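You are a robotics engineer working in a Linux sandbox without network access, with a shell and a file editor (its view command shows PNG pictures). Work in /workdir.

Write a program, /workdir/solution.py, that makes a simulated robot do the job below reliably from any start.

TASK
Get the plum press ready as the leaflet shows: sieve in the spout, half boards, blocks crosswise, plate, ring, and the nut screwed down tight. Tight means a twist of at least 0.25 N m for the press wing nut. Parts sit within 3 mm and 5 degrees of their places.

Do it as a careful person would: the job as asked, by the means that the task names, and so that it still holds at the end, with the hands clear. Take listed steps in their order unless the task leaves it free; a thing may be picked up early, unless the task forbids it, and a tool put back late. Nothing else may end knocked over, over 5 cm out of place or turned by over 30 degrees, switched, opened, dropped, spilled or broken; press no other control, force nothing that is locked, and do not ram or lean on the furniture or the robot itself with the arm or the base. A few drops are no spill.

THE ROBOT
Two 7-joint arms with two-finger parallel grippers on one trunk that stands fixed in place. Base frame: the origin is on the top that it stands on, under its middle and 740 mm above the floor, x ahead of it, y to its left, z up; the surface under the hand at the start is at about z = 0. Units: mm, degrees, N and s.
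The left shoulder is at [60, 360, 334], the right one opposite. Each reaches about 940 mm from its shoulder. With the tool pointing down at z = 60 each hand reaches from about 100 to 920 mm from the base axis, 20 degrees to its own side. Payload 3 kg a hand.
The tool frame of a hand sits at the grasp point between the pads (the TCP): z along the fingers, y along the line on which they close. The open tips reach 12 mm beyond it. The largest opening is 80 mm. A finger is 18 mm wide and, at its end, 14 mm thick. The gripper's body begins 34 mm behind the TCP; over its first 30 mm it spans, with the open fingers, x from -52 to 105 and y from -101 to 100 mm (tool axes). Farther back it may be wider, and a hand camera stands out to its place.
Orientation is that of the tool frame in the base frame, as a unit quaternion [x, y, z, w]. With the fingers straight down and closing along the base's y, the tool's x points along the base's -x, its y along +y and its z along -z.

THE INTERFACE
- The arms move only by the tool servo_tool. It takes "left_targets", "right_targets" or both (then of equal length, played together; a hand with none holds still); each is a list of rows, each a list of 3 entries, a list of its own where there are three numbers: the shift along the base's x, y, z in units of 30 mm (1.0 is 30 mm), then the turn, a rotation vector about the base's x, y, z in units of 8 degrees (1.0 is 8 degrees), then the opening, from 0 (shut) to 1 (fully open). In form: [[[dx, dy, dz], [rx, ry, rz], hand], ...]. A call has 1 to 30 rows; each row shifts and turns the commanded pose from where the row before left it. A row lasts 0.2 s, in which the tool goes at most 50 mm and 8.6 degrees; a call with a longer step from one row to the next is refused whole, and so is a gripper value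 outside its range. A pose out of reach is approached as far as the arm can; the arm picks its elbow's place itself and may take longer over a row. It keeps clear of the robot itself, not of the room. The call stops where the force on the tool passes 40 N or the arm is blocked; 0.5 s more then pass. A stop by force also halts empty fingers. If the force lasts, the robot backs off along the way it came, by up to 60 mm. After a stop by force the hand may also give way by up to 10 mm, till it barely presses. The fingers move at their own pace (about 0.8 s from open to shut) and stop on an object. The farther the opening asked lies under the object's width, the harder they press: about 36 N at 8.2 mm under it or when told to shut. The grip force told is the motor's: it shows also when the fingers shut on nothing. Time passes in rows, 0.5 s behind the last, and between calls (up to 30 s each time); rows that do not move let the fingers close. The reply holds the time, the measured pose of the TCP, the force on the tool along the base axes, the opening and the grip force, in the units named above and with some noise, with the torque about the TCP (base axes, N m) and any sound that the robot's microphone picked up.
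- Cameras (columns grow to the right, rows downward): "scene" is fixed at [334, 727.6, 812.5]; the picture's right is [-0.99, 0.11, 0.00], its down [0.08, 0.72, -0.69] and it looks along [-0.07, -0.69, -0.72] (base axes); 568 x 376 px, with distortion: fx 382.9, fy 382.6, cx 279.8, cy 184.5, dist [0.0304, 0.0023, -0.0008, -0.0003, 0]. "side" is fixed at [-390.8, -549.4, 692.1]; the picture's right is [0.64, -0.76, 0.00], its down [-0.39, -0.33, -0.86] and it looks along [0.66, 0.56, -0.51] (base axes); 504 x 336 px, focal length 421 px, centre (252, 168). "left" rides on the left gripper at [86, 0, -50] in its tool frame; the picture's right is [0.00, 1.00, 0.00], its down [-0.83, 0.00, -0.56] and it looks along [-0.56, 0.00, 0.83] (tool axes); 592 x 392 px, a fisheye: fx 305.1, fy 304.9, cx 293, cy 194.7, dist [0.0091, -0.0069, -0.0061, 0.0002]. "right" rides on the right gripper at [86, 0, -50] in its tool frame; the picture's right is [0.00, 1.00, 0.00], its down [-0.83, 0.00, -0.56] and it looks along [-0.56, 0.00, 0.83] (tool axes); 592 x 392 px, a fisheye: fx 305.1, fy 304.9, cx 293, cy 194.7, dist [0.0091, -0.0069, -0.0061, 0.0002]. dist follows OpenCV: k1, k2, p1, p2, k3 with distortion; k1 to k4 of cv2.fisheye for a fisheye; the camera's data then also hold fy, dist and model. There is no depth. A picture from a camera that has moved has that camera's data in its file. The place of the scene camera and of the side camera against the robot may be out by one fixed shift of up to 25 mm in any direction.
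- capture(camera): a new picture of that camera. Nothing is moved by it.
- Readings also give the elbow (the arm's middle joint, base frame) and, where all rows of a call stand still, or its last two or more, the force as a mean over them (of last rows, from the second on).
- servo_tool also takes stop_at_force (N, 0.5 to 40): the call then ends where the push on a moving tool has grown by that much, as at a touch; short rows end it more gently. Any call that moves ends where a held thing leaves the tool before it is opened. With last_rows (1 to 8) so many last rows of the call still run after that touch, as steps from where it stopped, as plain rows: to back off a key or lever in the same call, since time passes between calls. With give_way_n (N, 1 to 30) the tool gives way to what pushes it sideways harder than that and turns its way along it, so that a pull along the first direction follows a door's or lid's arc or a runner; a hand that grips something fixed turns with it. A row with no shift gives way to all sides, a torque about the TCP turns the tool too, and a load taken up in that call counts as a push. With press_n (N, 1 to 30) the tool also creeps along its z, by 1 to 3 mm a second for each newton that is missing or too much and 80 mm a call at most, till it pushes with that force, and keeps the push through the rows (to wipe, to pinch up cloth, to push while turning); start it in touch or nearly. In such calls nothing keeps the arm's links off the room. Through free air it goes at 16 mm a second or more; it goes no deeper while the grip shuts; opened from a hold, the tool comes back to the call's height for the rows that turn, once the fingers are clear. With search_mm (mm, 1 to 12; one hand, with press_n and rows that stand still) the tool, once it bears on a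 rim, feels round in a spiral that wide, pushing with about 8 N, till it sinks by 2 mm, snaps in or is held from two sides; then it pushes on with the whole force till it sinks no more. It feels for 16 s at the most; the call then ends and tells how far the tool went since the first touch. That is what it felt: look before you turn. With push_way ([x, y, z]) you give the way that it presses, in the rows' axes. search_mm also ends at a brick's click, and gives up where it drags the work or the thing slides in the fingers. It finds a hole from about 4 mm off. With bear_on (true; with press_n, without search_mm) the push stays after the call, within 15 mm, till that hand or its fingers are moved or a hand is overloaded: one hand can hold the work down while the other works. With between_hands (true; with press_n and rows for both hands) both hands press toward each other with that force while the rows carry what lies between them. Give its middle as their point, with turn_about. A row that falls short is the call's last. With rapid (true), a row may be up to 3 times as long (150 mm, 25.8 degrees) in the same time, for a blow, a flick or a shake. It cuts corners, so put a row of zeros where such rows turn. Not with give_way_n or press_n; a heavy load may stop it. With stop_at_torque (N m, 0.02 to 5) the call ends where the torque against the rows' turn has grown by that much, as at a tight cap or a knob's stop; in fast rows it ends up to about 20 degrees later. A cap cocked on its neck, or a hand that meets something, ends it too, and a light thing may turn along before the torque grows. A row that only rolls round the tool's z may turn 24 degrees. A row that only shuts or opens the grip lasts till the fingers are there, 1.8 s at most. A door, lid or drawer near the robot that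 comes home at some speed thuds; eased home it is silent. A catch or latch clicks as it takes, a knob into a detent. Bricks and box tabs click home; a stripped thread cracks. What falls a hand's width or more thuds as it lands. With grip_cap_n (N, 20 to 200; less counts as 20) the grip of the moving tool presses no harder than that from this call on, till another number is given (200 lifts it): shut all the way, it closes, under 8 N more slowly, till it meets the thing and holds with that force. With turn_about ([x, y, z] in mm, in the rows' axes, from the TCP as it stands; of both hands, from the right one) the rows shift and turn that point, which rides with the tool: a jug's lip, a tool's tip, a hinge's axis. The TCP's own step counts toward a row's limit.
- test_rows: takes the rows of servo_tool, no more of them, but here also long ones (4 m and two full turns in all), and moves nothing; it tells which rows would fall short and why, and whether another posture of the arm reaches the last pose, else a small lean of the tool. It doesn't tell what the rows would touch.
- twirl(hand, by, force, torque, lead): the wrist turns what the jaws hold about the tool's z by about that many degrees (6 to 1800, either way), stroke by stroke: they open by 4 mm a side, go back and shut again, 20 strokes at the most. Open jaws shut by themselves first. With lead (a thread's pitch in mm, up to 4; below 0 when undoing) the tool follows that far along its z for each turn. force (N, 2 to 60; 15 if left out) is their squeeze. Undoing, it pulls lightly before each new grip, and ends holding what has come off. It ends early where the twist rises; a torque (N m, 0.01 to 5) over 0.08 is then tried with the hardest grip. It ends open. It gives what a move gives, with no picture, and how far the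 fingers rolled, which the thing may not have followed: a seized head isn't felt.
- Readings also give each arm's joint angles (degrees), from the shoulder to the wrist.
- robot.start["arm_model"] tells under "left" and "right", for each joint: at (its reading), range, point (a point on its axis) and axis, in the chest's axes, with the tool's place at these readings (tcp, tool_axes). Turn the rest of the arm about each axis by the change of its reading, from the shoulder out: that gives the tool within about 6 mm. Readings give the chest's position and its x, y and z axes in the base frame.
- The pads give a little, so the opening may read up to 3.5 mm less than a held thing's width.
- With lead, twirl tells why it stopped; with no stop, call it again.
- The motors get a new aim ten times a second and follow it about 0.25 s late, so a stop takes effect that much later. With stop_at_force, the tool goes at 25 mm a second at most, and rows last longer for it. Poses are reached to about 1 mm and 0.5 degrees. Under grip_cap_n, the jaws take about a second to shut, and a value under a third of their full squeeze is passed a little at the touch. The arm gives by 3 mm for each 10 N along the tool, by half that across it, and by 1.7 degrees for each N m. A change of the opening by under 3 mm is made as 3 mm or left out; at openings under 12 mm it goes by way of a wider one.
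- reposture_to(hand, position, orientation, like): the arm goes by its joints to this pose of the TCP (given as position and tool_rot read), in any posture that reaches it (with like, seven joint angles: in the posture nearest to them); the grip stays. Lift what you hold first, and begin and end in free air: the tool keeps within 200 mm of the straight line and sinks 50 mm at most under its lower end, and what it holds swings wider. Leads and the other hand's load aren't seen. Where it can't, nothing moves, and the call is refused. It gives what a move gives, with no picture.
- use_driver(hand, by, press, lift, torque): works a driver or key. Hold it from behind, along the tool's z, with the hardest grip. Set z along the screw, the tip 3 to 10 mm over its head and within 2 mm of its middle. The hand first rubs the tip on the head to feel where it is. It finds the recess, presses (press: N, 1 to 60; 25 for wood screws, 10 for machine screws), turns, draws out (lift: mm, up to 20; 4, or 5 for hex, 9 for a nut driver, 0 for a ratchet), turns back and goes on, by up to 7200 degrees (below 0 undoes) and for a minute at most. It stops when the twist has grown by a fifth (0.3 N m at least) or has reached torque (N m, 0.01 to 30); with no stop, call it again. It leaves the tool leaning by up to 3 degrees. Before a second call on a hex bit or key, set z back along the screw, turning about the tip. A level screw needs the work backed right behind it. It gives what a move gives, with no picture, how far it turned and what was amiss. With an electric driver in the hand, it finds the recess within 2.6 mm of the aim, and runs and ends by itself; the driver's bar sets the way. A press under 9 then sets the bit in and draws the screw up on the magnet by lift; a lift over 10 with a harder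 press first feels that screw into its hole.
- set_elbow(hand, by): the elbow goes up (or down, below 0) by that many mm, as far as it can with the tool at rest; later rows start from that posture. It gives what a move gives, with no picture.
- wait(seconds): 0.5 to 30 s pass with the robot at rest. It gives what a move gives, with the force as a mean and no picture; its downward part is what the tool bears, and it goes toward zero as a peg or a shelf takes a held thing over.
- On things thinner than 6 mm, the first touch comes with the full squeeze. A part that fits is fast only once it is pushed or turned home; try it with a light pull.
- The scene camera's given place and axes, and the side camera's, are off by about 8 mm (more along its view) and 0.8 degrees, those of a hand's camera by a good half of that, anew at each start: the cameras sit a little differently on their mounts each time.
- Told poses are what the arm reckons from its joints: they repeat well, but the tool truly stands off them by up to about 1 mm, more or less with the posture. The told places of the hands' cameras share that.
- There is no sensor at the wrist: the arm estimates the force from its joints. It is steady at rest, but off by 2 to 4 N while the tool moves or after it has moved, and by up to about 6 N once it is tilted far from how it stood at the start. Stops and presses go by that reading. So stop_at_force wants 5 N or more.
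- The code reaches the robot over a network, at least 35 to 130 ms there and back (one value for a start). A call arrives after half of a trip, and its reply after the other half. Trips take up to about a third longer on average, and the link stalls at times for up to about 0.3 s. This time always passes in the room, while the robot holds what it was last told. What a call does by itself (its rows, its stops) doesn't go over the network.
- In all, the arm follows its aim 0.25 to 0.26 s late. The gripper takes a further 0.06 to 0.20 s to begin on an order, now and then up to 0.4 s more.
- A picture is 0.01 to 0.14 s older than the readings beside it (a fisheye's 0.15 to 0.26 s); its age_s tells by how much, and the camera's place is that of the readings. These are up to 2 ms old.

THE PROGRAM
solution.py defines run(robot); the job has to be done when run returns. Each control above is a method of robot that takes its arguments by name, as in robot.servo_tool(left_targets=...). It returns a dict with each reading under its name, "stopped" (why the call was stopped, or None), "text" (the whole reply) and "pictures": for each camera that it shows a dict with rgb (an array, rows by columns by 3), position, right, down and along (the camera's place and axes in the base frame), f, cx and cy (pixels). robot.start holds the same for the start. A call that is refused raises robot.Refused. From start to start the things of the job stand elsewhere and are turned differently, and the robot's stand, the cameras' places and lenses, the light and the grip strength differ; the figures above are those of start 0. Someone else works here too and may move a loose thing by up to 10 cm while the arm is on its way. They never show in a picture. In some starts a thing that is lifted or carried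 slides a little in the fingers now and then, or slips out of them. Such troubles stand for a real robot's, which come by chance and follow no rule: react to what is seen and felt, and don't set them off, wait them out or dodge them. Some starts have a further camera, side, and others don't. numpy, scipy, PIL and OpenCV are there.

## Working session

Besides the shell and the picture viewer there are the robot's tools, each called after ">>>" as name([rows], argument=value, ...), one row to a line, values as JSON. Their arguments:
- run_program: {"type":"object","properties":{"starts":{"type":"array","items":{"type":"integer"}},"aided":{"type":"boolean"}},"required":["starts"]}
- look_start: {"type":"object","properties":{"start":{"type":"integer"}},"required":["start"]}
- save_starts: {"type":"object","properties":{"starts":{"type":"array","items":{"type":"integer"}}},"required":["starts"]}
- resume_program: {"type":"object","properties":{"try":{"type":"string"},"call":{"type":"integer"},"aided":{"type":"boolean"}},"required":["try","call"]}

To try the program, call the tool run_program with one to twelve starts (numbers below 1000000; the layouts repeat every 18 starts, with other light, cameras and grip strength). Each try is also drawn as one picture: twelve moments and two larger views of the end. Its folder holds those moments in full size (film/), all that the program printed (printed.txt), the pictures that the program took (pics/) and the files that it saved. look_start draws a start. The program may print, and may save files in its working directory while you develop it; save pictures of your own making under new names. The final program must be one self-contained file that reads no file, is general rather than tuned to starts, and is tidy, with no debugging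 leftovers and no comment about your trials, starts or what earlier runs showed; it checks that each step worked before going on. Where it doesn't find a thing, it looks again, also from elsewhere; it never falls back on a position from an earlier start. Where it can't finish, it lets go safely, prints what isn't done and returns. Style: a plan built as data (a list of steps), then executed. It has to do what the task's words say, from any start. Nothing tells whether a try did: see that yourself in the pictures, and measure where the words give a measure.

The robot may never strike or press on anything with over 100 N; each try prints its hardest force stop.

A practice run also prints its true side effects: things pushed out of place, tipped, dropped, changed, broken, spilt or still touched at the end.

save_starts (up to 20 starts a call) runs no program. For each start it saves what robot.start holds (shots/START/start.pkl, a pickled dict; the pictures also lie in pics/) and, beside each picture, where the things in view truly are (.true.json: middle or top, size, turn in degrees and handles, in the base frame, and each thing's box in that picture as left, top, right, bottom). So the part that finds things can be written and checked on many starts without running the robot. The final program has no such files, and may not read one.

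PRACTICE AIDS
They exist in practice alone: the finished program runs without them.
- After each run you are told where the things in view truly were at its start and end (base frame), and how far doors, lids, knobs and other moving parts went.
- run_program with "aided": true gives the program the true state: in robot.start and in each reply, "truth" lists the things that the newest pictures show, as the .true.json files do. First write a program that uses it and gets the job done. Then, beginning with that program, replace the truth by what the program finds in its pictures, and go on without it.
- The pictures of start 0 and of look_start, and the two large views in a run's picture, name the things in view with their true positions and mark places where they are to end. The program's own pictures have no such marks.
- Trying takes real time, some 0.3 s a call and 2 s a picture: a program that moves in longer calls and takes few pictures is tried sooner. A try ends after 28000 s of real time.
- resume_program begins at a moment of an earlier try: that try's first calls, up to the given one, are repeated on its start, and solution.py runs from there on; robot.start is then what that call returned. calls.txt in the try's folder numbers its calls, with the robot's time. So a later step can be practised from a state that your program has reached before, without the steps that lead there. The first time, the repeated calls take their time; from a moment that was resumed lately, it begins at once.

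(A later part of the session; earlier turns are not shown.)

```bash
cd /workdir; python3 -c "
import cv2,numpy as np
ims=[cv2.imread(f'shots/{i}/pics/000_side.png') for i in range(18)]
print([i.shape for i in ims])
ims=[cv2.resize(i,(504,336)) for i in ims]
cv2.imwrite(f'tmp/m0.png',np.vstack([np.hstack(ims[r*3:r*3+3]) for r in range(3)]))
"; python3 -c "
import pickle
for i in range(18):
    d=pickle.load(open(f'shots/{i}/start.pkl','rb'))
    p=d['pictures']
    print(i,[(c,p[c]['rgb'].shape[:2],p[c]['f'],p[c].get('model')) for c in p], p['side']['position'], p['left']['position']-d['left_position'],p['left']['along'],p['right']['position']-d['right_position'], d['left_tool_rot'])
"
```

```text
[(336, 504, 3), (336, 504, 3), (336, 504, 3), (336, 504, 3), (336, 504, 3), (336, 504, 3), (336, 504, 3), (336, 504, 3), (336, 504, 3), (336, 504, 3), (336, 504, 3), (336, 504, 3), (336, 504, 3), (336, 504, 3), (336, 504, 3), (336, 504, 3), (336, 504, 3), (336, 504, 3)]
0 [('scene', (376, 568), 382.9, 'radial'), ('right', (392, 592), 305.1, 'fisheye'), ('left', (392, 592), 305.1, 'fisheye'), ('side', (336, 504), 420.7, None)] [-390.8 -549.4  692.1] [-86.1  -0.1  49.6] [ 5.626e-01 -2.000e-04 -8.267e-01] [-85.9   0.6  50. ] [0.0, 1.0, 0.0, 0.0]
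1 [('scene', (376, 568), 467.9, 'radial'), ('right', (392, 592), 305.1, 'fisheye'), ('left', (392, 592), 305.1, 'fisheye'), ('side', (336, 504), 360.1, None)] [ 419.6 -491.   876.6] [-86.7  -0.2  49.2] [ 5.659e-01  8.000e-04 -8.245e-01] [-85.4  -0.9  50. ] [-0.001, 1.0, 0.0, 0.002]
2 [('scene', (376, 568), 484.0, 'radial'), ('right', (392, 592), 305.1, 'fisheye'), ('left', (392, 592), 305.1, 'fisheye'), ('side', (336, 504), 461.6, None)] [ -80.5    7.8 1438.1] [-86.   -0.1  49.5] [ 5.618e-01  1.000e-04 -8.273e-01] [-86.1   0.9  49.5] [0.0, 1.0, 0.0, 0.0]
3 [('scene', (376, 568), 508.2, 'radial'), ('right', (392, 592), 305.1, 'fisheye'), ('left', (392, 592), 305.1, 'fisheye'), ('side', (336, 504), 349.7, None)] [  49.1 -183.9 1102.2] [-86.4   0.3  49.6] [ 0.5627 -0.0026 -0.8266] [-85.4  -0.6  49.9] [0.0, 1.0, 0.0, 0.0]
4 [('scene', (376, 568), 508.2, 'radial'), ('right', (392, 592), 305.1, 'fisheye'), ('left', (392, 592), 305.1, 'fisheye'), ('side', (336, 504), 461.6, None)] [-236.7 1308.  1379.2] [-86.1   0.4  49.8] [ 5.616e-01 -7.000e-04 -8.274e-01] [-86.7  -0.2  49.8] [0.0, 1.0, 0.0, 0.0]
5 [('scene', (376, 568), 508.2, 'radial'), ('right', (392, 592), 305.1, 'fisheye'), ('left', (392, 592), 305.1, 'fisheye'), ('side', (336, 504), 461.6, None)] [  61.9 1512.5 1237.7] [-85.6  -0.1  49.5] [ 5.628e-01  4.000e-04 -8.266e-01] [-86.4   0.8  49.8] [0.001, 1.0, 0.0, 0.0]
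6 [('scene', (376, 568), 415.3, 'radial'), ('right', (392, 592), 305.1, 'fisheye'), ('left', (392, 592), 305.1, 'fisheye'), ('side', (336, 504), 360.3, None)] [ 125.8   78.7 1113.7] [-85.9   0.2  49.9] [ 0.5602 -0.     -0.8284] [-85.8   0.3  49.6] [0.0, 1.0, -0.001, -0.001]
7 [('scene', (376, 568), 508.2, 'radial'), ('right', (392, 592), 305.1, 'fisheye'), ('left', (392, 592), 305.1, 'fisheye'), ('side', (336, 504), 439.3, None)] [ 376.2 -448.4  983.4] [-86.3   0.1  49.6] [ 0.5626  0.0012 -0.8267] [-86.4  -0.7  49.7] [0.0, 1.0, 0.0, 0.0]
8 [('scene', (376, 568), 350.7, 'radial'), ('right', (392, 592), 305.1, 'fisheye'), ('left', (392, 592), 305.1, 'fisheye'), ('side', (336, 504), 380.2, None)] [ 63.5 770.4 717.9] [-86.1   0.1  49.8] [ 5.614e-01  7.000e-04 -8.276e-01] [-87.1   0.1  50. ] [0.0, 1.0, 0.0, 0.0]
9 [('scene', (376, 568), 409.1, 'radial'), ('right', (392, 592), 305.1, 'fisheye'), ('left', (392, 592), 305.1, 'fisheye'), ('side', (336, 504), 297.9, None)] [ -94.7  -25.2 1123.6] [-86.3   0.1  49.9] [ 5.610e-01 -7.000e-04 -8.278e-01] [-86.   -0.7  49.8] [0.0, 1.0, 0.0, 0.0]
10 [('scene', (376, 568), 424.5, 'radial'), ('right', (392, 592), 305.1, 'fisheye'), ('left', (392, 592), 305.1, 'fisheye'), ('side', (336, 504), 461.6, None)] [ 109.6 1322.1  538.5] [-86.   -0.3  49.8] [ 5.621e-01  3.000e-04 -8.271e-01] [-85.6   0.4  49.7] [0.0, 1.0, 0.0, 0.0]
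11 [('scene', (376, 568), 420.3, 'radial'), ('right', (392, 592), 305.1, 'fisheye'), ('left', (392, 592), 305.1, 'fisheye'), ('side', (336, 504), 401.4, None)] [ -10.6    1.9 1062.1] [-86.    0.5  49.6] [ 5.627e-01 -4.000e-04 -8.266e-01] [-86.8  -0.3  49.3] [0.0, 1.0, 0.0, 0.0]
12 [('scene', (376, 568), 405.5, 'radial'), ('right', (392, 592), 305.1, 'fisheye'), ('left', (392, 592), 305.1, 'fisheye'), ('side', (336, 504), 422.5, None)] [ -94.9 -100.1 1100.4] [-86.4  -0.2  49.6] [ 0.5627 -0.     -0.8266] [-85.5   0.4  49.5] [0.0, 1.0, 0.0, 0.0]
13 [('scene', (376, 568), 352.8, 'radial'), ('right', (392, 592), 305.1, 'fisheye'), ('left', (392, 592), 305.1, 'fisheye'), ('side', (336, 504), 461.6, None)] [ 33.5 714.9 744.3] [-86.1   0.2  49.6] [ 5.650e-01  7.000e-04 -8.251e-01] [-86.8   0.7  49.8] [0.0, 1.0, 0.0, 0.001]
14 [('scene', (376, 568), 435.2, 'radial'), ('right', (392, 592), 305.1, 'fisheye'), ('left', (392, 592), 305.1, 'fisheye'), ('side', (336, 504), 401.2, None)] [ 641.9 -484.9  796.9] [-86.   -0.3  50.1] [ 5.596e-01 -8.000e-04 -8.288e-01] [-86.8   0.2  49.9] [-0.001, 1.0, 0.0, -0.001]
15 [('scene', (376, 568), 508.2, 'radial'), ('right', (392, 592), 305.1, 'fisheye'), ('left', (392, 592), 305.1, 'fisheye'), ('side', (336, 504), 398.7, None)] [  83.2  -88.1 1157.6] [-86.2  -0.4  49.5] [ 5.621e-01  6.000e-04 -8.272e-01] [-85.7   0.1  49.8] [0.0, 1.0, 0.0, 0.0]
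16 [('scene', (376, 568), 334.3, 'radial'), ('right', (392, 592), 305.1, 'fisheye'), ('left', (392, 592), 305.1, 'fisheye'), ('side', (336, 504), 461.6, None)] [-580.1 1077.5 1404. ] [-86.2  -0.3  49.5] [ 0.5623 -0.0015 -0.827 ] [-85.5  -0.1  49.9] [0.0, 1.0, 0.0, 0.0]
17 [('scene', (376, 568), 408.5, 'radial'), ('right', (392, 592), 305.1, 'fisheye'), ('left', (392, 592), 305.1, 'fisheye'), ('side', (336, 504), 461.6, None)] [-114.8  -72.4 1138.5] [-86.    0.3  49.6] [ 5.612e-01 -8.000e-04 -8.277e-01] [-86.9  -0.4  49.9] [0.0, 1.0, 0.0, 0.0]
```

View /workdir/runs/002_start6/pics/000_scene.png

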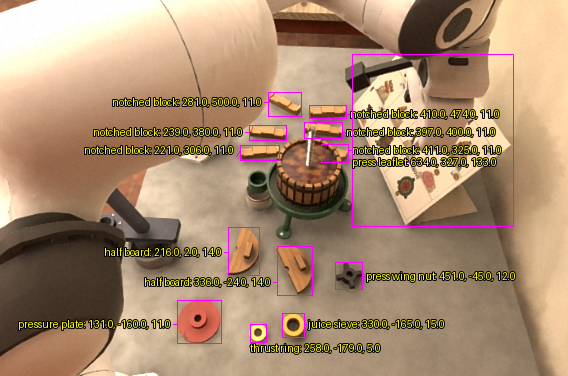

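View /workdir/tmp/m0.png

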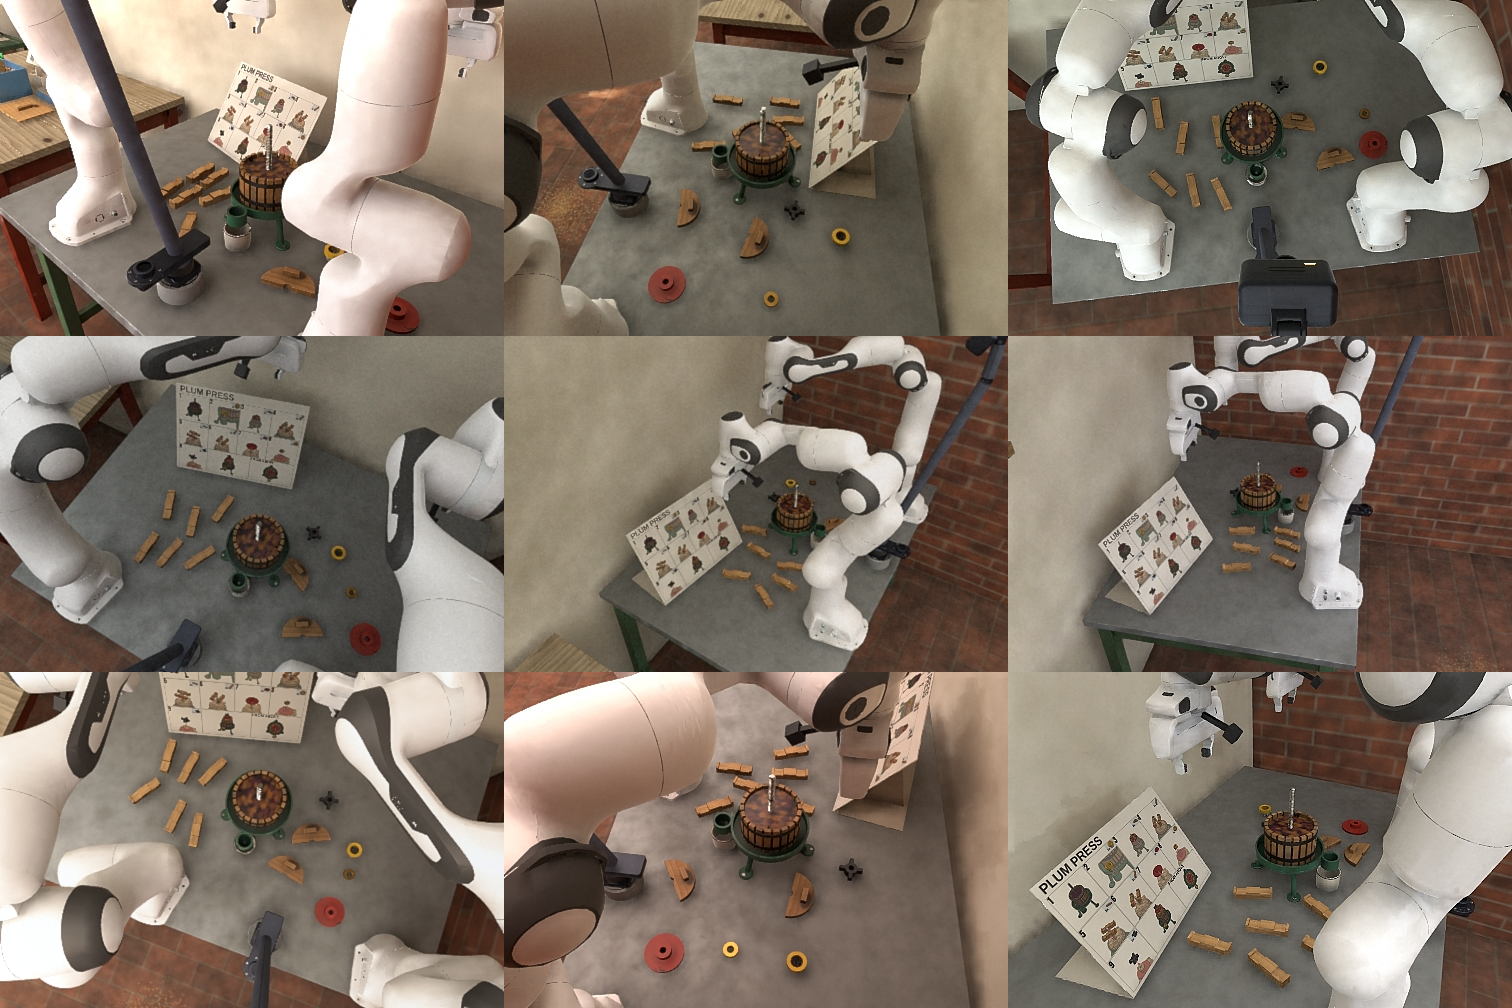

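```bash
cd /workdir; mkdir -p dev; cat > dev/base.py <<'EOF'
import numpy as np, cv2, pickle, time
from scipy.spatial.transform import Rotation as Rot

DOWN = Rot.from_quat([0, 1, 0, 0])
CAM_AT = np.array([86., 0, -50])

def Rz(a): return Rot.from_euler('z', a, degrees=True)
def Ry(a): return Rot.from_euler('y', a, degrees=True)

class Bot:
    def __init__(s, robot):
        s.r = robot; s.last = robot.start
        s.open = {h: robot.start[h + '_width'] / 80 for h in ('left', 'right')}
        s.log = []
    def pose(s, h):
        return np.array(s.last[h + '_position']), Rot.from_quat(s.last[h + '_tool_rot'])
    def rows(s, h, p, R, step=40, turn=8, opening=None):
        p0, R0 = s.pose(h)
        d = np.array(p) - p0; rv = (R * R0.inv()).as_rotvec(degrees=True)
        n = max(1, int(np.ceil(max(np.linalg.norm(d) / step, np.linalg.norm(rv) / turn))))
        if opening is not None: s.open[h] = opening
        return [[list(d / n / 30), list(rv / n / 8), float(min(1, s.open[h]))]] * n
    def go(s, h, p, R=None, step=40, turn=8, opening=None, **k):
        if R is None: R = s.pose(h)[1]
        rows = s.rows(h, p, R, step, turn, opening)
        for i in range(0, len(rows), 30):
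            s.last = s.r.servo_tool(**{h + '_targets': rows[i:i + 30]}, **k)
            if s.last['stopped']: break
        q, Q = s.pose(h)
        print('go', h, np.round(p, 1), 'err', np.round(q - p, 1), np.round((Q * R.inv()).as_rotvec(degrees=True), 2), s.last['stopped'], 'F', s.last[h+'_wrist_force'], 'w', s.last[h+'_width'], 'q', s.last[h + '_joint angles'], list(s.last.get('pictures', {})))
        return s.last
    def cam(s, h, target, dist, yaw=0, tilt=0, **k):
        R = Rz(yaw) * Ry(tilt) * DOWN
        along = R.apply([-0.5626, 0, 0.8267])
        c = np.array(target) - along * dist
        return s.go(h, c - R.apply(CAM_AT), R, **k)
    def snap(s, c):
        s.last = s.r.capture(camera=c)
        s.log.append({k: v for k, v in s.last.items()})
        return s.last['pictures'][c]
EOF
cat > dev/ex1.py <<'EOF'
def run(robot):
    b = Bot(robot)
    T = robot.start['truth']
    print(T)
    L = [t for t in T if 'leaflet' in t['name']][0]
    yaw = L['yaw'] + 90
    c = np.array(L['centre'])
    def face(u, v):
        return np.array([c[0], c[1], 0]) + Rz(yaw).apply([-96 + 134 * v, u, 265 * v])
    b.go('right', [450, -350, 400], DOWN)
    b.go('left', [330, 280, 430], DOWN)
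    b.cam('left', face(0, .55), 290, yaw, -29); b.snap('left')
    print(b.last['text'])
    for v, us in ((.74, (150, 50, -50, -150)), (.45, (-150, -50, 50, 150))):
        for u in us:
            b.cam('left', face(u, v), 135, yaw, -22); b.snap('left')
    for u in (150, 50, -50, -150):
        b.cam('left', face(u, .17), 170, yaw, -10); b.snap('left')
    b.go('left', [330, 280, 430], DOWN)
    P = [300, 0, 120]
    b.cam('left', P, 300, -30, 30); b.snap('left')
    b.cam('left', P, 260, -60, 0); b.snap('left')
    b.cam('left', P, 260, 0, 0); b.snap('left')
    b.cam('left', [290, 172, 10], 200, 0, 0); b.snap('left')
    b.cam('left', [290, 172, 10], 140, -60, 0); b.snap('left')
    b.cam('left', [290, 172, 10], 170, -90, 30); b.snap('left')
    b.go('left', [330, 350, 400], DOWN)
    for n in T:
        if n['name'] in ('half board', 'pressure plate', 'thrust ring', 'juice sieve', 'press wing nut') and n['centre'][0]>200 and n['centre'][0] != 388:
            b.cam('right', n['centre'], 160, 0, 25); b.snap('right')
            b.cam('right', n['centre'], 150, 0, 0); b.snap('right')
    b.go('right', [450, -350, 400], DOWN)
    pickle.dump(b.log, open('log.pkl', 'wb'))
EOF
cat dev/base.py dev/ex1.py > solution.py
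```

```text
(no output)
```

>>> run_program(starts=[0], aided=true)

```text
start 0: the program crashed; ended at 6 s after 4 calls; force stops 0; side effects: none; picture: runs/003_start0/film.png
truly, at the start (base frame, mm): half board middle [169.0, -170.0, 14.0], turned -71.0 degrees; half board middle [388.0, -116.0, 14.0], turned -73.0 degrees; notched block middle [140.0, 132.0, 11.0], turned 33.0 degrees; notched block middle [231.0, 238.0, 11.0], turned 0.0 degrees; notched block middle [224.0, 303.0, 11.0], turned 9.0 degrees; notched block middle [288.0, 172.0, 11.0], turned -15.0 degrees; notched block middle [354.0, 246.0, 11.0], turned 3.0 degrees; notched block middle [347.0, 301.0, 11.0], turned 3.0 degrees; pressure plate middle [230.0, -385.0, 11.0], turned -112.0 degrees; thrust ring middle [248.0, -282.0, 5.0], turned -82.0 degrees; juice sieve middle [291.0, -204.0, 15.0], turned -81.0 degrees; press wing nut middle [515.0, -136.0, 12.0], turned -83.0 degrees; press leaflet middle [569.0, 227.0, 133.0], turned -104.0 degrees
truly, at the end (base frame, mm): half board middle [169.0, -170.0, 14.0], turned -71.0 degrees; half board middle [388.0, -116.0, 14.0], turned -73.0 degrees; notched block middle [140.0, 132.0, 11.0], turned 33.0 degrees; notched block middle [231.0, 238.0, 11.0], turned 0.0 degrees; notched block middle [224.0, 303.0, 11.0], turned 9.0 degrees; notched block middle [288.0, 172.0, 11.0], turned -15.0 degrees; notched block middle [354.0, 246.0, 11.0], turned 3.0 degrees; notched block middle [347.0, 301.0, 11.0], turned 3.0 degrees; pressure plate middle [230.0, -385.0, 11.0], turned -112.0 degrees; thrust ring middle [248.0, -282.0, 5.0], turned -82.0 degrees; juice sieve middle [291.0, -204.0, 15.0], turned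 -81.0 degrees; press wing nut middle [515.0, -136.0, 12.0], turned -83.0 degrees; press leaflet middle [569.0, 227.0, 133.0], turned -104.0 degrees; enamel beaker middle [183.0, 0.0, 26.0], turned -90.0 degrees
 9.0, 'tilt': 0, 'foot_top_z': [0.0, 22.0]}, {'name': 'notched block', 'centre': [288.0, 172.0, 11.0], 'size': [104.0, 24.0, 22.0], 'yaw': -15.0, 'tilt': 0, 'foot_top_z': [0.0, 22.0]}, {'name': 'notched block', 'centre': [354.0, 246.0, 11.0], 'size': [104.0, 24.0, 22.0], 'yaw': 3.0, 'tilt': 0, 'foot_top_z': [0.0, 22.0]}, {'name': 'notched block', 'centre': [347.0, 301.0, 11.0], 'size': [104.0, 24.0, 22.0], 'yaw': 3.0, 'tilt': 0, 'foot_top_z': [0.0, 22.0]}, {'name': 'pressure plate', 'centre': [230.0, -385.0, 11.0], 'size': [90.0, 90.0, 21.0], 'yaw': -112.0, 'tilt': 0, 'foot_top_z': [0.0, 21.0]}, {'name': 'thrust ring', 'centre': [248.0, -282.0, 5.0], 'size': [34.0, 34.0, 9.0], 'yaw': -82.0, 'tilt': 0, 'foot_top_z': [0.0, 9.0]}, {'name': 'juice sieve', 'centre': [291.0, -204.0, 15.0], 'size': [44.0, 44.0, 29.0], 'yaw': -81.0, 'tilt': 0, 'foot_top_z': [0.0, 29.0]}, {'name': 'press wing nut', 'centre': [515.0, -136.0, 12.0], 'size': [58.0, 58.0, 24.0], 'yaw': -83.0, 'tilt': 0, 'foot_top_z': [0.0, 24.0]}, {'name': 'press leaflet', 'centre': [569.0, 227.0, 133.0], 'size': [420.0, 193.0, 265.0], 'yaw': -104.0, 'tilt': 0, 'foot_top_z': [0.0, 265.0]}]
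go right [ 450 -350  400] err [-0.8 -0.3 -0.3] [ 0.11 -0.23  0.11] None F [-0.1, -0.3, 0.0] w 80.0 q [2.3, -30.6, -0.8, 138.8, -0.3, 71.6, 1.7] []
go left [330 280 430] err [-1.   0.1 -0.4] [ 0.   -0.23  0.  ] None F [0.6, -0.3, 0.0] w 80.0 q [7.9, -52.5, 6.0, 147.9, 4.8, 84.2, 11.1] []
go left [392.6 271.  274.3] err [1.  0.9 0.1] [ 0.12  0.3  -0.09] None F [-1.5, -2.3, 2.0] w 80.0 q [-16.8, -55.8, 45.2, 173.5, 63.0, 36.0, -39.7] []
taken
Traceback (most recent call last):
  File "solution.py", line 56, in run
    b.cam('left', face(u, v), 135, yaw, -22); b.snap('left')
    ~~~~~^^^^^^^^^^^^^^^^^^^^^^^^^^^^^^^^^^^
  File "solution.py", line 36, in cam
    return s.go(h, c - R.apply(CAM_AT), R, **k)
           ~~~~^^^^^^^^^^^^^^^^^^^^^^^^^^^^^^^^
  File "solution.py", line 25, in go
    rows = s.rows(h, p, R, step, turn, opening)
  File "solution.py", line 18, in rows
    p0, R0 = s.pose(h)
             ~~~~~~^^^
  File "solution.py", line 16, in pose
    return np.array(s.last[h + '_position']), Rot.from_quat(s.last[h + '_tool_rot'])
                    ~~~~~~^^^^^^^^^^^^^^^^^
KeyError: 'left_position'
```

>>> run_program(starts=[0], aided=true)

```text
start 0: the program ran to its end; ended at 60 s after 59 calls; force stops 3, the hardest at 51 N; side effects: none; picture: runs/004_start0/film.png
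truly, at the start (base frame, mm): half board middle [169.0, -170.0, 14.0], turned -71.0 degrees; half board middle [388.0, -116.0, 14.0], turned -73.0 degrees; notched block middle [140.0, 132.0, 11.0], turned 33.0 degrees; notched block middle [231.0, 238.0, 11.0], turned 0.0 degrees; notched block middle [224.0, 303.0, 11.0], turned 9.0 degrees; notched block middle [288.0, 172.0, 11.0], turned -15.0 degrees; notched block middle [354.0, 246.0, 11.0], turned 3.0 degrees; notched block middle [347.0, 301.0, 11.0], turned 3.0 degrees; pressure plate middle [230.0, -385.0, 11.0], turned -112.0 degrees; thrust ring middle [248.0, -282.0, 5.0], turned -82.0 degrees; juice sieve middle [291.0, -204.0, 15.0], turned -81.0 degrees; press wing nut middle [515.0, -136.0, 12.0], turned -83.0 degrees; press leaflet middle [569.0, 227.0, 133.0], turned -104.0 degrees
truly, at the end (base frame, mm): half board middle [169.0, -170.0, 14.0], turned -71.0 degrees; half board middle [388.0, -116.0, 14.0], turned -73.0 degrees; notched block middle [140.0, 132.0, 11.0], turned 33.0 degrees; notched block middle [231.0, 238.0, 11.0], turned 0.0 degrees; notched block middle [224.0, 303.0, 11.0], turned 9.0 degrees; notched block middle [288.0, 172.0, 11.0], turned -15.0 degrees; notched block middle [354.0, 246.0, 11.0], turned 3.0 degrees; notched block middle [347.0, 301.0, 11.0], turned 3.0 degrees; pressure plate middle [230.0, -385.0, 11.0], turned -112.0 degrees; thrust ring middle [248.0, -282.0, 5.0], turned -82.0 degrees; juice sieve middle [291.0, -204.0, 15.0], turned -81.0 degrees; press wing nut middle [515.0, -136.0, 12.0], turned -83.0 degrees; press leaflet middle [569.0, 227.0, 133.0], turned -104.0 degrees
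.1, 29.9, 148.7, 15.1, 54.5, 52.1] []
go left [263.5 172.  125.3] err [ -7.4 -60.7  60.1] [-2.06 -0.34 -0.8 ] stopped in row 5 (left hand): the force on the tool passed its limit at 40 N (the readings are from after the stop); the commanded pose is now the measured one F [-1.6, 0.5, 1.3] w 79.8 q [33.7, -28.2, 22.4, 170.5, 19.7, 35.6, 36.9] []
go left [293.6 165.7  75.7] err [-28.4 -53.5 107.6] [-4.67  1.6  49.06] stopped in row 3 (left hand): the force on the tool passed its limit at 40 N (the readings are from after the stop); the commanded pose is now the measured one F [0.4, -0.9, 2.1] w 80.0 q [35.9, -26.9, 18.0, 171.2, 20.2, 32.0, 24.4] []
go left [290.  135.1  93.2] err [-13.6 -24.6  91.3] [-27.36 -13.26  65.23] stopped in row 4 (left hand): the force on the tool passed its limit at 51 N (the readings are from after the stop); the commanded pose is now the measured one F [0.3, -0.6, 0.5] w 80.0 q [35.5, -23.4, 14.8, 167.3, 16.6, 36.4, 11.4] []
go left [330 350 400] err [ 0.5 -0.3 -0.3] [ 0.57 -0.34 -0.23] None F [-0.8, -1.9, -1.6] w 80.0 q [8.5, -55.0, -4.3, 153.6, -4.2, 81.0, 6.4] []
go right [ 261.1 -385.    87.3] err [-1.   0.1 -0.4] [0.05 0.18 0.22] None F [-0.4, -0.1, 2.2] w 80.0 q [33.4, -12.9, -45.3, 173.7, -19.6, 42.5, 8.3] []
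go right [ 231.6 -385.    85. ] err [28.8  0.3  3.1] [ 0.   24.71  0.12] None F [-2.0, -0.7, 1.4] w 80.0 q [41.0, -16.0, -55.3, 173.7, -25.6, 43.8, 12.5] []
go right [ 279.1 -282.    81.3] err [ 0.4  0.4 -0.3] [-0.2  -0.29  0.16] None F [0.4, -0.1, -1.4] w 80.0 q [63.0, -6.6, -49.4, 169.6, 1.5, 38.7, 13.4] []
go right [ 249.6 -282.    79. ] err [13.  -0.5  0.6] [ 0.34 11.59  0.11] None F [0.5, 1.1, -1.8] w 80.0 q [-42.2, -55.5, 91.3, 173.9, 80.1, 65.5, -31.5] []
go right [ 322.1 -204.    91.3] err [0.4 0.4 0.3] [-0.36  0.18 -0.04] None F [-0.7, 0.8, 0.4] w 80.0 q [-61.5, -53.3, 96.4, 151.8, 64.1, 78.2, -21.9] []
go right [ 292.6 -204.    89. ] err [-0.1 -0.6  0.3] [ 0.34 -0.23 -0.23] None F [0.8, 0.1, -1.3] w 80.0 q [-31.5, -58.3, 94.0, 169.4, 87.9, 58.0, -19.1] []
go right [ 546.1 -136.    88.3] err [-0.2 -0.1  0.2] [-0.31  0.41  0.19] None F [-0.4, 2.2, 0.4] w 80.0 q [-101.5, -61.6, 112.5, 106.0, 58.7, 87.4, -14.2] []
go right [ 516.6 -136.    86. ] err [0.3 0.3 0.6] [ 0.46 -0.34  0.11] None F [1.0, 1.0, 0.0] w 80.0 q [-79.7, -59.4, 107.2, 129.4, 74.9, 58.6, -20.3] []
go right [ 450 -350  400] err [-0.6  0.  -1.5] [-0.11  0.    0.34] None F [-0.2, 1.5, -0.5] w 80.0 q [-66.5, -54.7, 50.1, 135.7, 38.7, 87.2, -34.4] []
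```

```bash
cd /workdir; ls runs/004_start0/ runs/004_start0/pics | head -90; cut -c1-260 runs/004_start0/printed.txt | grep -v '^left_\|^right_' | head -30; python3 -c "
import cv2,numpy as np,glob
fs=sorted(f for f in glob.glob('runs/004_start0/pics/*_left.png'))[1:]
print(fs)
ims=[cv2.imread(f)[::-1,::-1] for f in fs]
cv2.imwrite('tmp/m0.png',cv2.resize(ims[0],None,fx=2.5,fy=2.5,interpolation=cv2.INTER_CUBIC))
o=[ims[i] for i in (1,2,3,4,8,7,6,5,9,10,11,12)]
o=[cv2.resize(i[50:350,130:470],None,fx=1.4,fy=1.4,interpolation=cv2.INTER_CUBIC) for i in o]
cv2.imwrite('tmp/m1.png',np.vstack([np.hstack(o[r*4:r*4+4]) for r in range(3)]))
"
```

```text
runs/004_start0/:
calls.txt
film
film.png
log.pkl
pics
printed.txt
solution.py

runs/004_start0/pics:
000_left.json
000_left.png
000_right.json
000_right.png
000_scene.json
000_scene.png
000_side.json
000_side.png
005_left.json
005_left.png
007_left.json
007_left.png
009_left.json
009_left.png
012_left.json
012_left.png
014_left.json
014_left.png
016_left.json
016_left.png
018_left.json
018_left.png
021_left.json
021_left.png
023_left.json
023_left.png
025_left.json
025_left.png
027_left.json
027_left.png
030_left.json
030_left.png
032_left.json
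032_left.png
036_left.json
036_left.png
038_left.json
038_left.png
040_left.json
040_left.png
043_left.json
043_left.png
045_left.json
045_left.png
047_left.json
047_left.png
051_right.json
051_right.png
053_right.json
053_right.png
056_right.json
056_right.png
058_right.json
058_right.png
061_right.json
061_right.png
063_right.json
063_right.png
065_right.json
065_right.png
068_right.json
068_right.png
go right [ 450 -350  400] err [-0.7  0.  -0.6] [ 0.11 -0.23  0.11] None F [0.2, -0.3, -0.2] w 80.0 q [2.3, -30.6, -0.7, 138.8, -0.3, 71.6, 1.7] []
go left [330 280 430] err [-0.1  0.4 -0.3] [0.   0.   0.11] None F [0.6, -0.6, -0.2] w 80.0 q [7.8, -52.1, 6.0, 147.6, 4.7, 84.3, 11.1] []
go left [434.7 260.5 302.5] err [ 0.8 -0.2  0.9] [ 0.38  0.13 -0.21] None F [-1.0, -1.8, 1.6] w 80.0 q [10.6, -34.0, 4.8, 160.2, 3.6, 38.9, -1.8] []
t: 5.5
left joints allow a turn about the tool's z of: [250.0, -160.0]
chest position: [-0.2, -0.3, 334.0]
chest axes: [[1.0, 0.0, 0.0], [0.0, 1.0, 0.0], [0.0, 0.0, 1.0]]
go left [595.  375.1 257. ] err [-1.3 -0.3 -0.3] [-0.2  -0.05 -0.08] None F [-1.7, -2.5, -0.2] w 80.0 q [10.1, -3.4, -11.5, 142.1, 15.4, 20.5, -29.0] []
go left [570.8 278.1 257. ] err [0.3 0.2 0.2] [-0.11 -0.06  0.05] None F [-0.3, -1.5, 1.3] w 80.0 q [12.4, -6.1, -3.3, 146.0, 5.0, 18.1, -9.2] []
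go left [546.6 181.  257. ] err [ 0.5  0.7 -0.7] [-0.04 -0.05  0.31] None F [-0.8, -1.4, 0.6] w 80.0 q [13.9, -5.9, 6.1, 145.8, -5.8, 18.2, 11.5] []
go left [522.4  84.  257. ] err [-0.  -1.3 -0.3] [ 0.05 -0.08 -0.15] None F [0.8, -0.7, 0.1] w 80.0 q [16.5, -2.6, 14.3, 141.0, -16.0, 21.1, 30.7] []
go left [484.7  93.4 180.1] err [-0.5  1.   0.9] [-0.08 -0.18 -0.17] None F [-0.9, -2.3, 1.1] w 80.0 q [15.3, 2.6, 12.9, 148.2, -37.5, 9.6, 49.9] []
go left [508.9 190.5 180.1] err [ 0.8 -1.   0.2] [0.02 0.4  0.3 ] None F [-0.8, -0.5, 0.6] w 80.0 q [8.9, -0.2, 9.3, 153.8, -17.9, 5.1, 22.0] []
go left [533.1 287.5 180.1] err [-0.5  0.4  0.2] [-0.17 -0.05 -0.19] None F [-2.1, -3.8, 1.7] w 80.0 q [7.5, -0.4, 3.9, 154.5, 17.9, 4.1, -20.3] []
go left [557.3 384.5 180.1] err [ 0.3  0.2 -0.3] [ 0.12 -0.09  0.09] None F [-0.6, -1.6, -0.2] w 80.0 q [1.6, 2.4, -0.8, 149.0, 34.4, 8.5, -46.3] []
go left [509.8 396.4 132.5] err [-0.8 -0.1 -0.6] [0.06 0.05 0.17] None F [1.0, -1.0, 0.1] w 80.0 q [2.2, 4.1, -5.6, 152.8, 13.6, 14.0, -30.1] []
go left [485.6 299.3 132.5] err [0.3 0.2 1.1] [ 0.08 -0.06 -0.17] None F [-0.8, 0.8, -0.5] w 80.0 q [9.8, 1.2, -1.3, 157.0, 4.4, 11.9, -9.9] []
go left [461.4 202.3 132.5] err [ 0.   0.1 -1.3] [-0.12  0.08 -0.3 ] None F [-1.1, -1.9, 0.6] w 80.0 q [16.8, 1.7, 4.0, 156.8, -5.8, 11.6, 12.0] []
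go left [437.2 105.3 132.5] err [0.1 0.  0.5] [0.16 0.04 0.4 ] None F [0.1, -0.1, 0.8] w 80.0 q [24.8, 4.6, 8.0, 151.7, -15.4, 14.9, 33.6] []
go left [330 280 430] err [-0.7  0.7 -0.5] [-0.46 -0.23  0.  ] None F [-0.9, -0.9, -0.4] w 80.0 q [19.8, -52.2, -2.5, 148.0, -1.7, 83.9, 18.4] []
go left [323.7 -13.7 332.9] err [ 0.5 -0.5 -0.4] [ 0.17  0.1  -0.4 ] None F [2.3, 1.3, -1.3] w 80.0 q [35.4, 2.5, 15.2, 113.4, 9.3, 92.8, 18.3] []
go left [269.9  52.2 284.9] err [-0.1  0.3  1.2] [-0.2   0.11 -0.1 ] None F [0.5, -1.3, 1.3] w 80.0 q [42.3, -28.6, 13.2, 153.9, 8.0, 54.3, -10.7] []
go left [239.7   0.  284.9] err [-0.3 -0.1 -0.3] [0.11 0.11 0.46] None F [0.5, 0.6, 1.1] w 80.0 q [33.1, -25.1, 29.9, 148.7, 15.1, 54.5, 52.1] []
go left [263.5 172.  125.3] err [ -7.4 -60.7  60.1] [-2.06 -0.34 -0.8 ] stopped in row 5 (left hand): the force on the tool passed its limit at 40 N (the readings are from after the stop); the commanded pose is now the measured one F [-1.6, 0.5, 1.3] w 79.8 q 
go left [293.6 165.7  75.7] err [-28.4 -53.5 107.6] [-4.67  1.6  49.06] stopped in row 3 (left hand): the force on the tool passed its limit at 40 N (the readings are from after the stop); the commanded pose is now the measured one F [0.4, -0.9, 2.1] w 80.0 q 
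go left [290.  135.1  93.2] err [-13.6 -24.6  91.3] [-27.36 -13.26  65.23] stopped in row 4 (left hand): the force on the tool passed its limit at 51 N (the readings are from after the stop); the commanded pose is now the measured one F [0.3, -0.6, 0.5] w 80.0
go left [330 350 400] err [ 0.5 -0.3 -0.3] [ 0.57 -0.34 -0.23] None F [-0.8, -1.9, -1.6] w 80.0 q [8.5, -55.0, -4.3, 153.6, -4.2, 81.0, 6.4] []
go right [ 261.1 -385.    87.3] err [-1.   0.1 -0.4] [0.05 0.18 0.22] None F [-0.4, -0.1, 2.2] w 80.0 q [33.4, -12.9, -45.3, 173.7, -19.6, 42.5, 8.3] []
go right [ 231.6 -385.    85. ] err [28.8  0.3  3.1] [ 0.   24.71  0.12] None F [-2.0, -0.7, 1.4] w 80.0 q [41.0, -16.0, -55.3, 173.7, -25.6, 43.8, 12.5] []
go right [ 279.1 -282.    81.3] err [ 0.4  0.4 -0.3] [-0.2  -0.29  0.16] None F [0.4, -0.1, -1.4] w 80.0 q [63.0, -6.6, -49.4, 169.6, 1.5, 38.7, 13.4] []
['runs/004_start0/pics/005_left.png', 'runs/004_start0/pics/007_left.png', 'runs/004_start0/pics/009_left.png', 'runs/004_start0/pics/012_left.png', 'runs/004_start0/pics/014_left.png', 'runs/004_start0/pics/016_left.png', 'runs/004_start0/pics/018_left.png', 'runs/004_start0/pics/021_left.png', 'runs/004_start0/pics/023_left.png', 'runs/004_start0/pics/025_left.png', 'runs/004_start0/pics/027_left.png', 'runs/004_start0/pics/030_left.png', 'runs/004_start0/pics/032_left.png', 'runs/004_start0/pics/036_left.png', 'runs/004_start0/pics/038_left.png', 'runs/004_start0/pics/040_left.png', 'runs/004_start0/pics/043_left.png', 'runs/004_start0/pics/045_left.png', 'runs/004_start0/pics/047_left.png']
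```

View /workdir/tmp/m0.png

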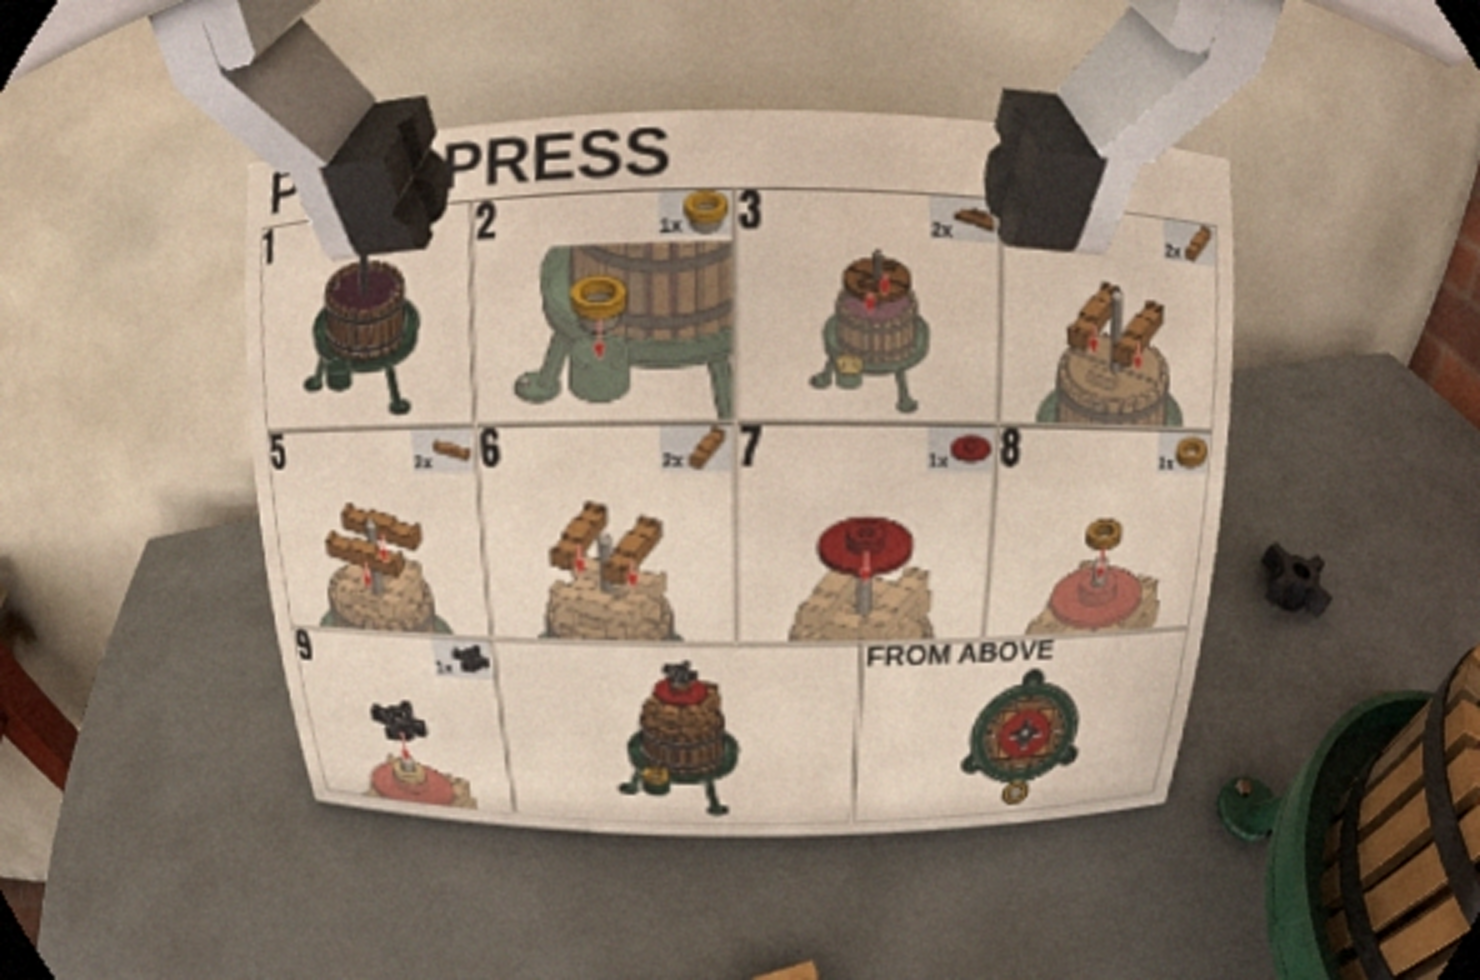

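View /workdir/tmp/m1.png

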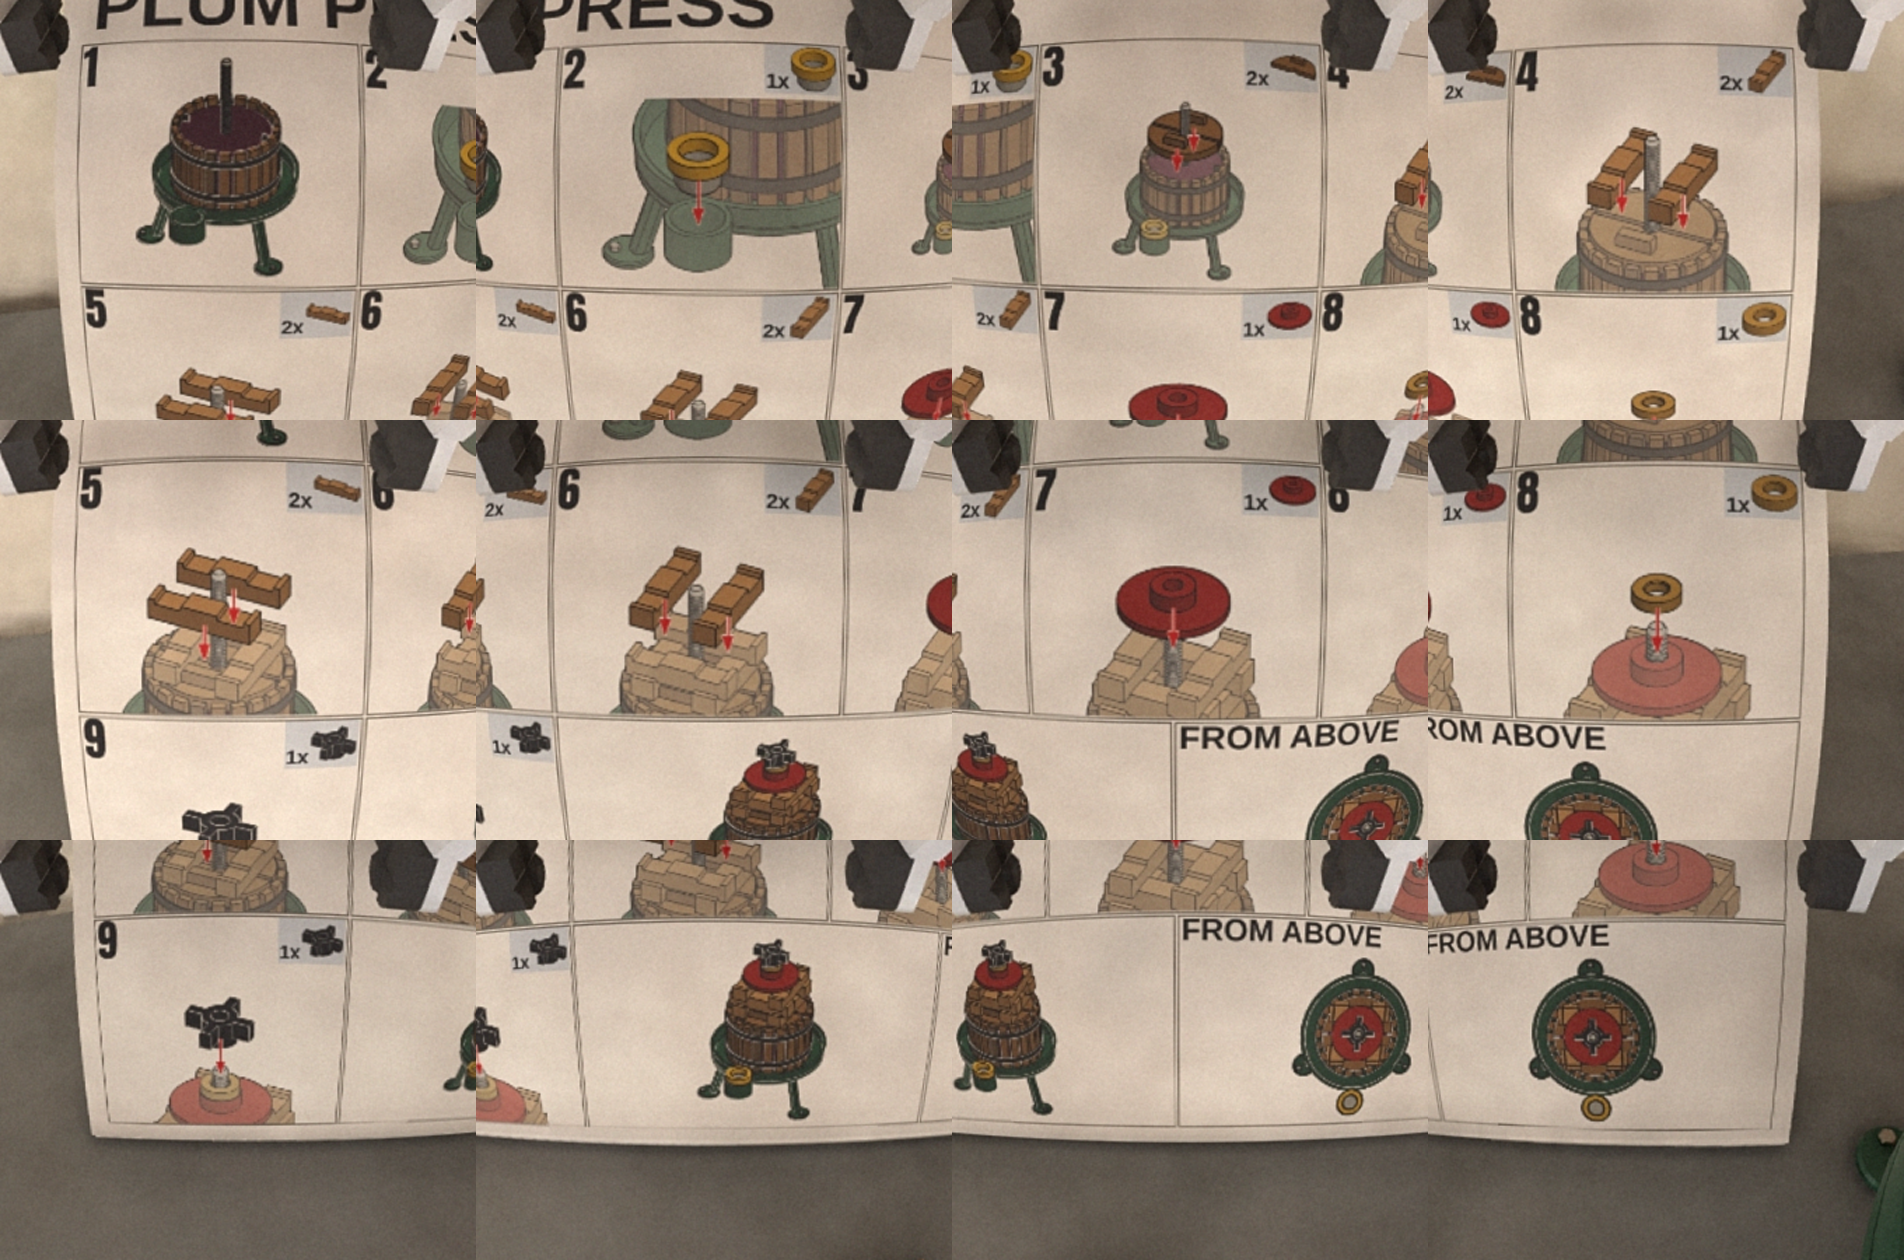

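```bash
cd /workdir; cat > dev/mont.py <<'EOF'
import cv2,numpy as np,sys,glob
# usage: mont.py out cols scale crop(x0,y0,x1,y1|-) files...
out,cols,sc,crop=sys.argv[1],int(sys.argv[2]),float(sys.argv[3]),sys.argv[4]
ims=[]
for f in sys.argv[5:]:
    i=cv2.imread(f)
    if crop!='-':
        x0,y0,x1,y1=map(int,crop.split(',')); i=i[y0:y1,x0:x1]
    i=cv2.resize(i,None,fx=sc,fy=sc,interpolation=cv2.INTER_CUBIC)
    if ims and i.shape!=ims[0].shape: i=cv2.resize(i,ims[0].shape[1::-1])
    cv2.putText(i,f.split('/')[-1][:-4],(3,14),0,.5,(0,255,255),1)
    ims.append(i)
while len(ims)%cols: ims.append(ims[0]*0)
cv2.imwrite(out,np.vstack([np.hstack(ims[r:r+cols]) for r in range(0,len(ims),cols)]))
EOF
P=runs/004_start0/pics; python3 dev/mont.py tmp/m0.png 2 1.6 - $P/036_left.png $P/038_left.png $P/040_left.png $P/043_left.png; python3 dev/mont.py tmp/m1.png 4 2 190,90,400,290 $P/05*_right.png $P/06*_right.png
```

```text
(no output)
```

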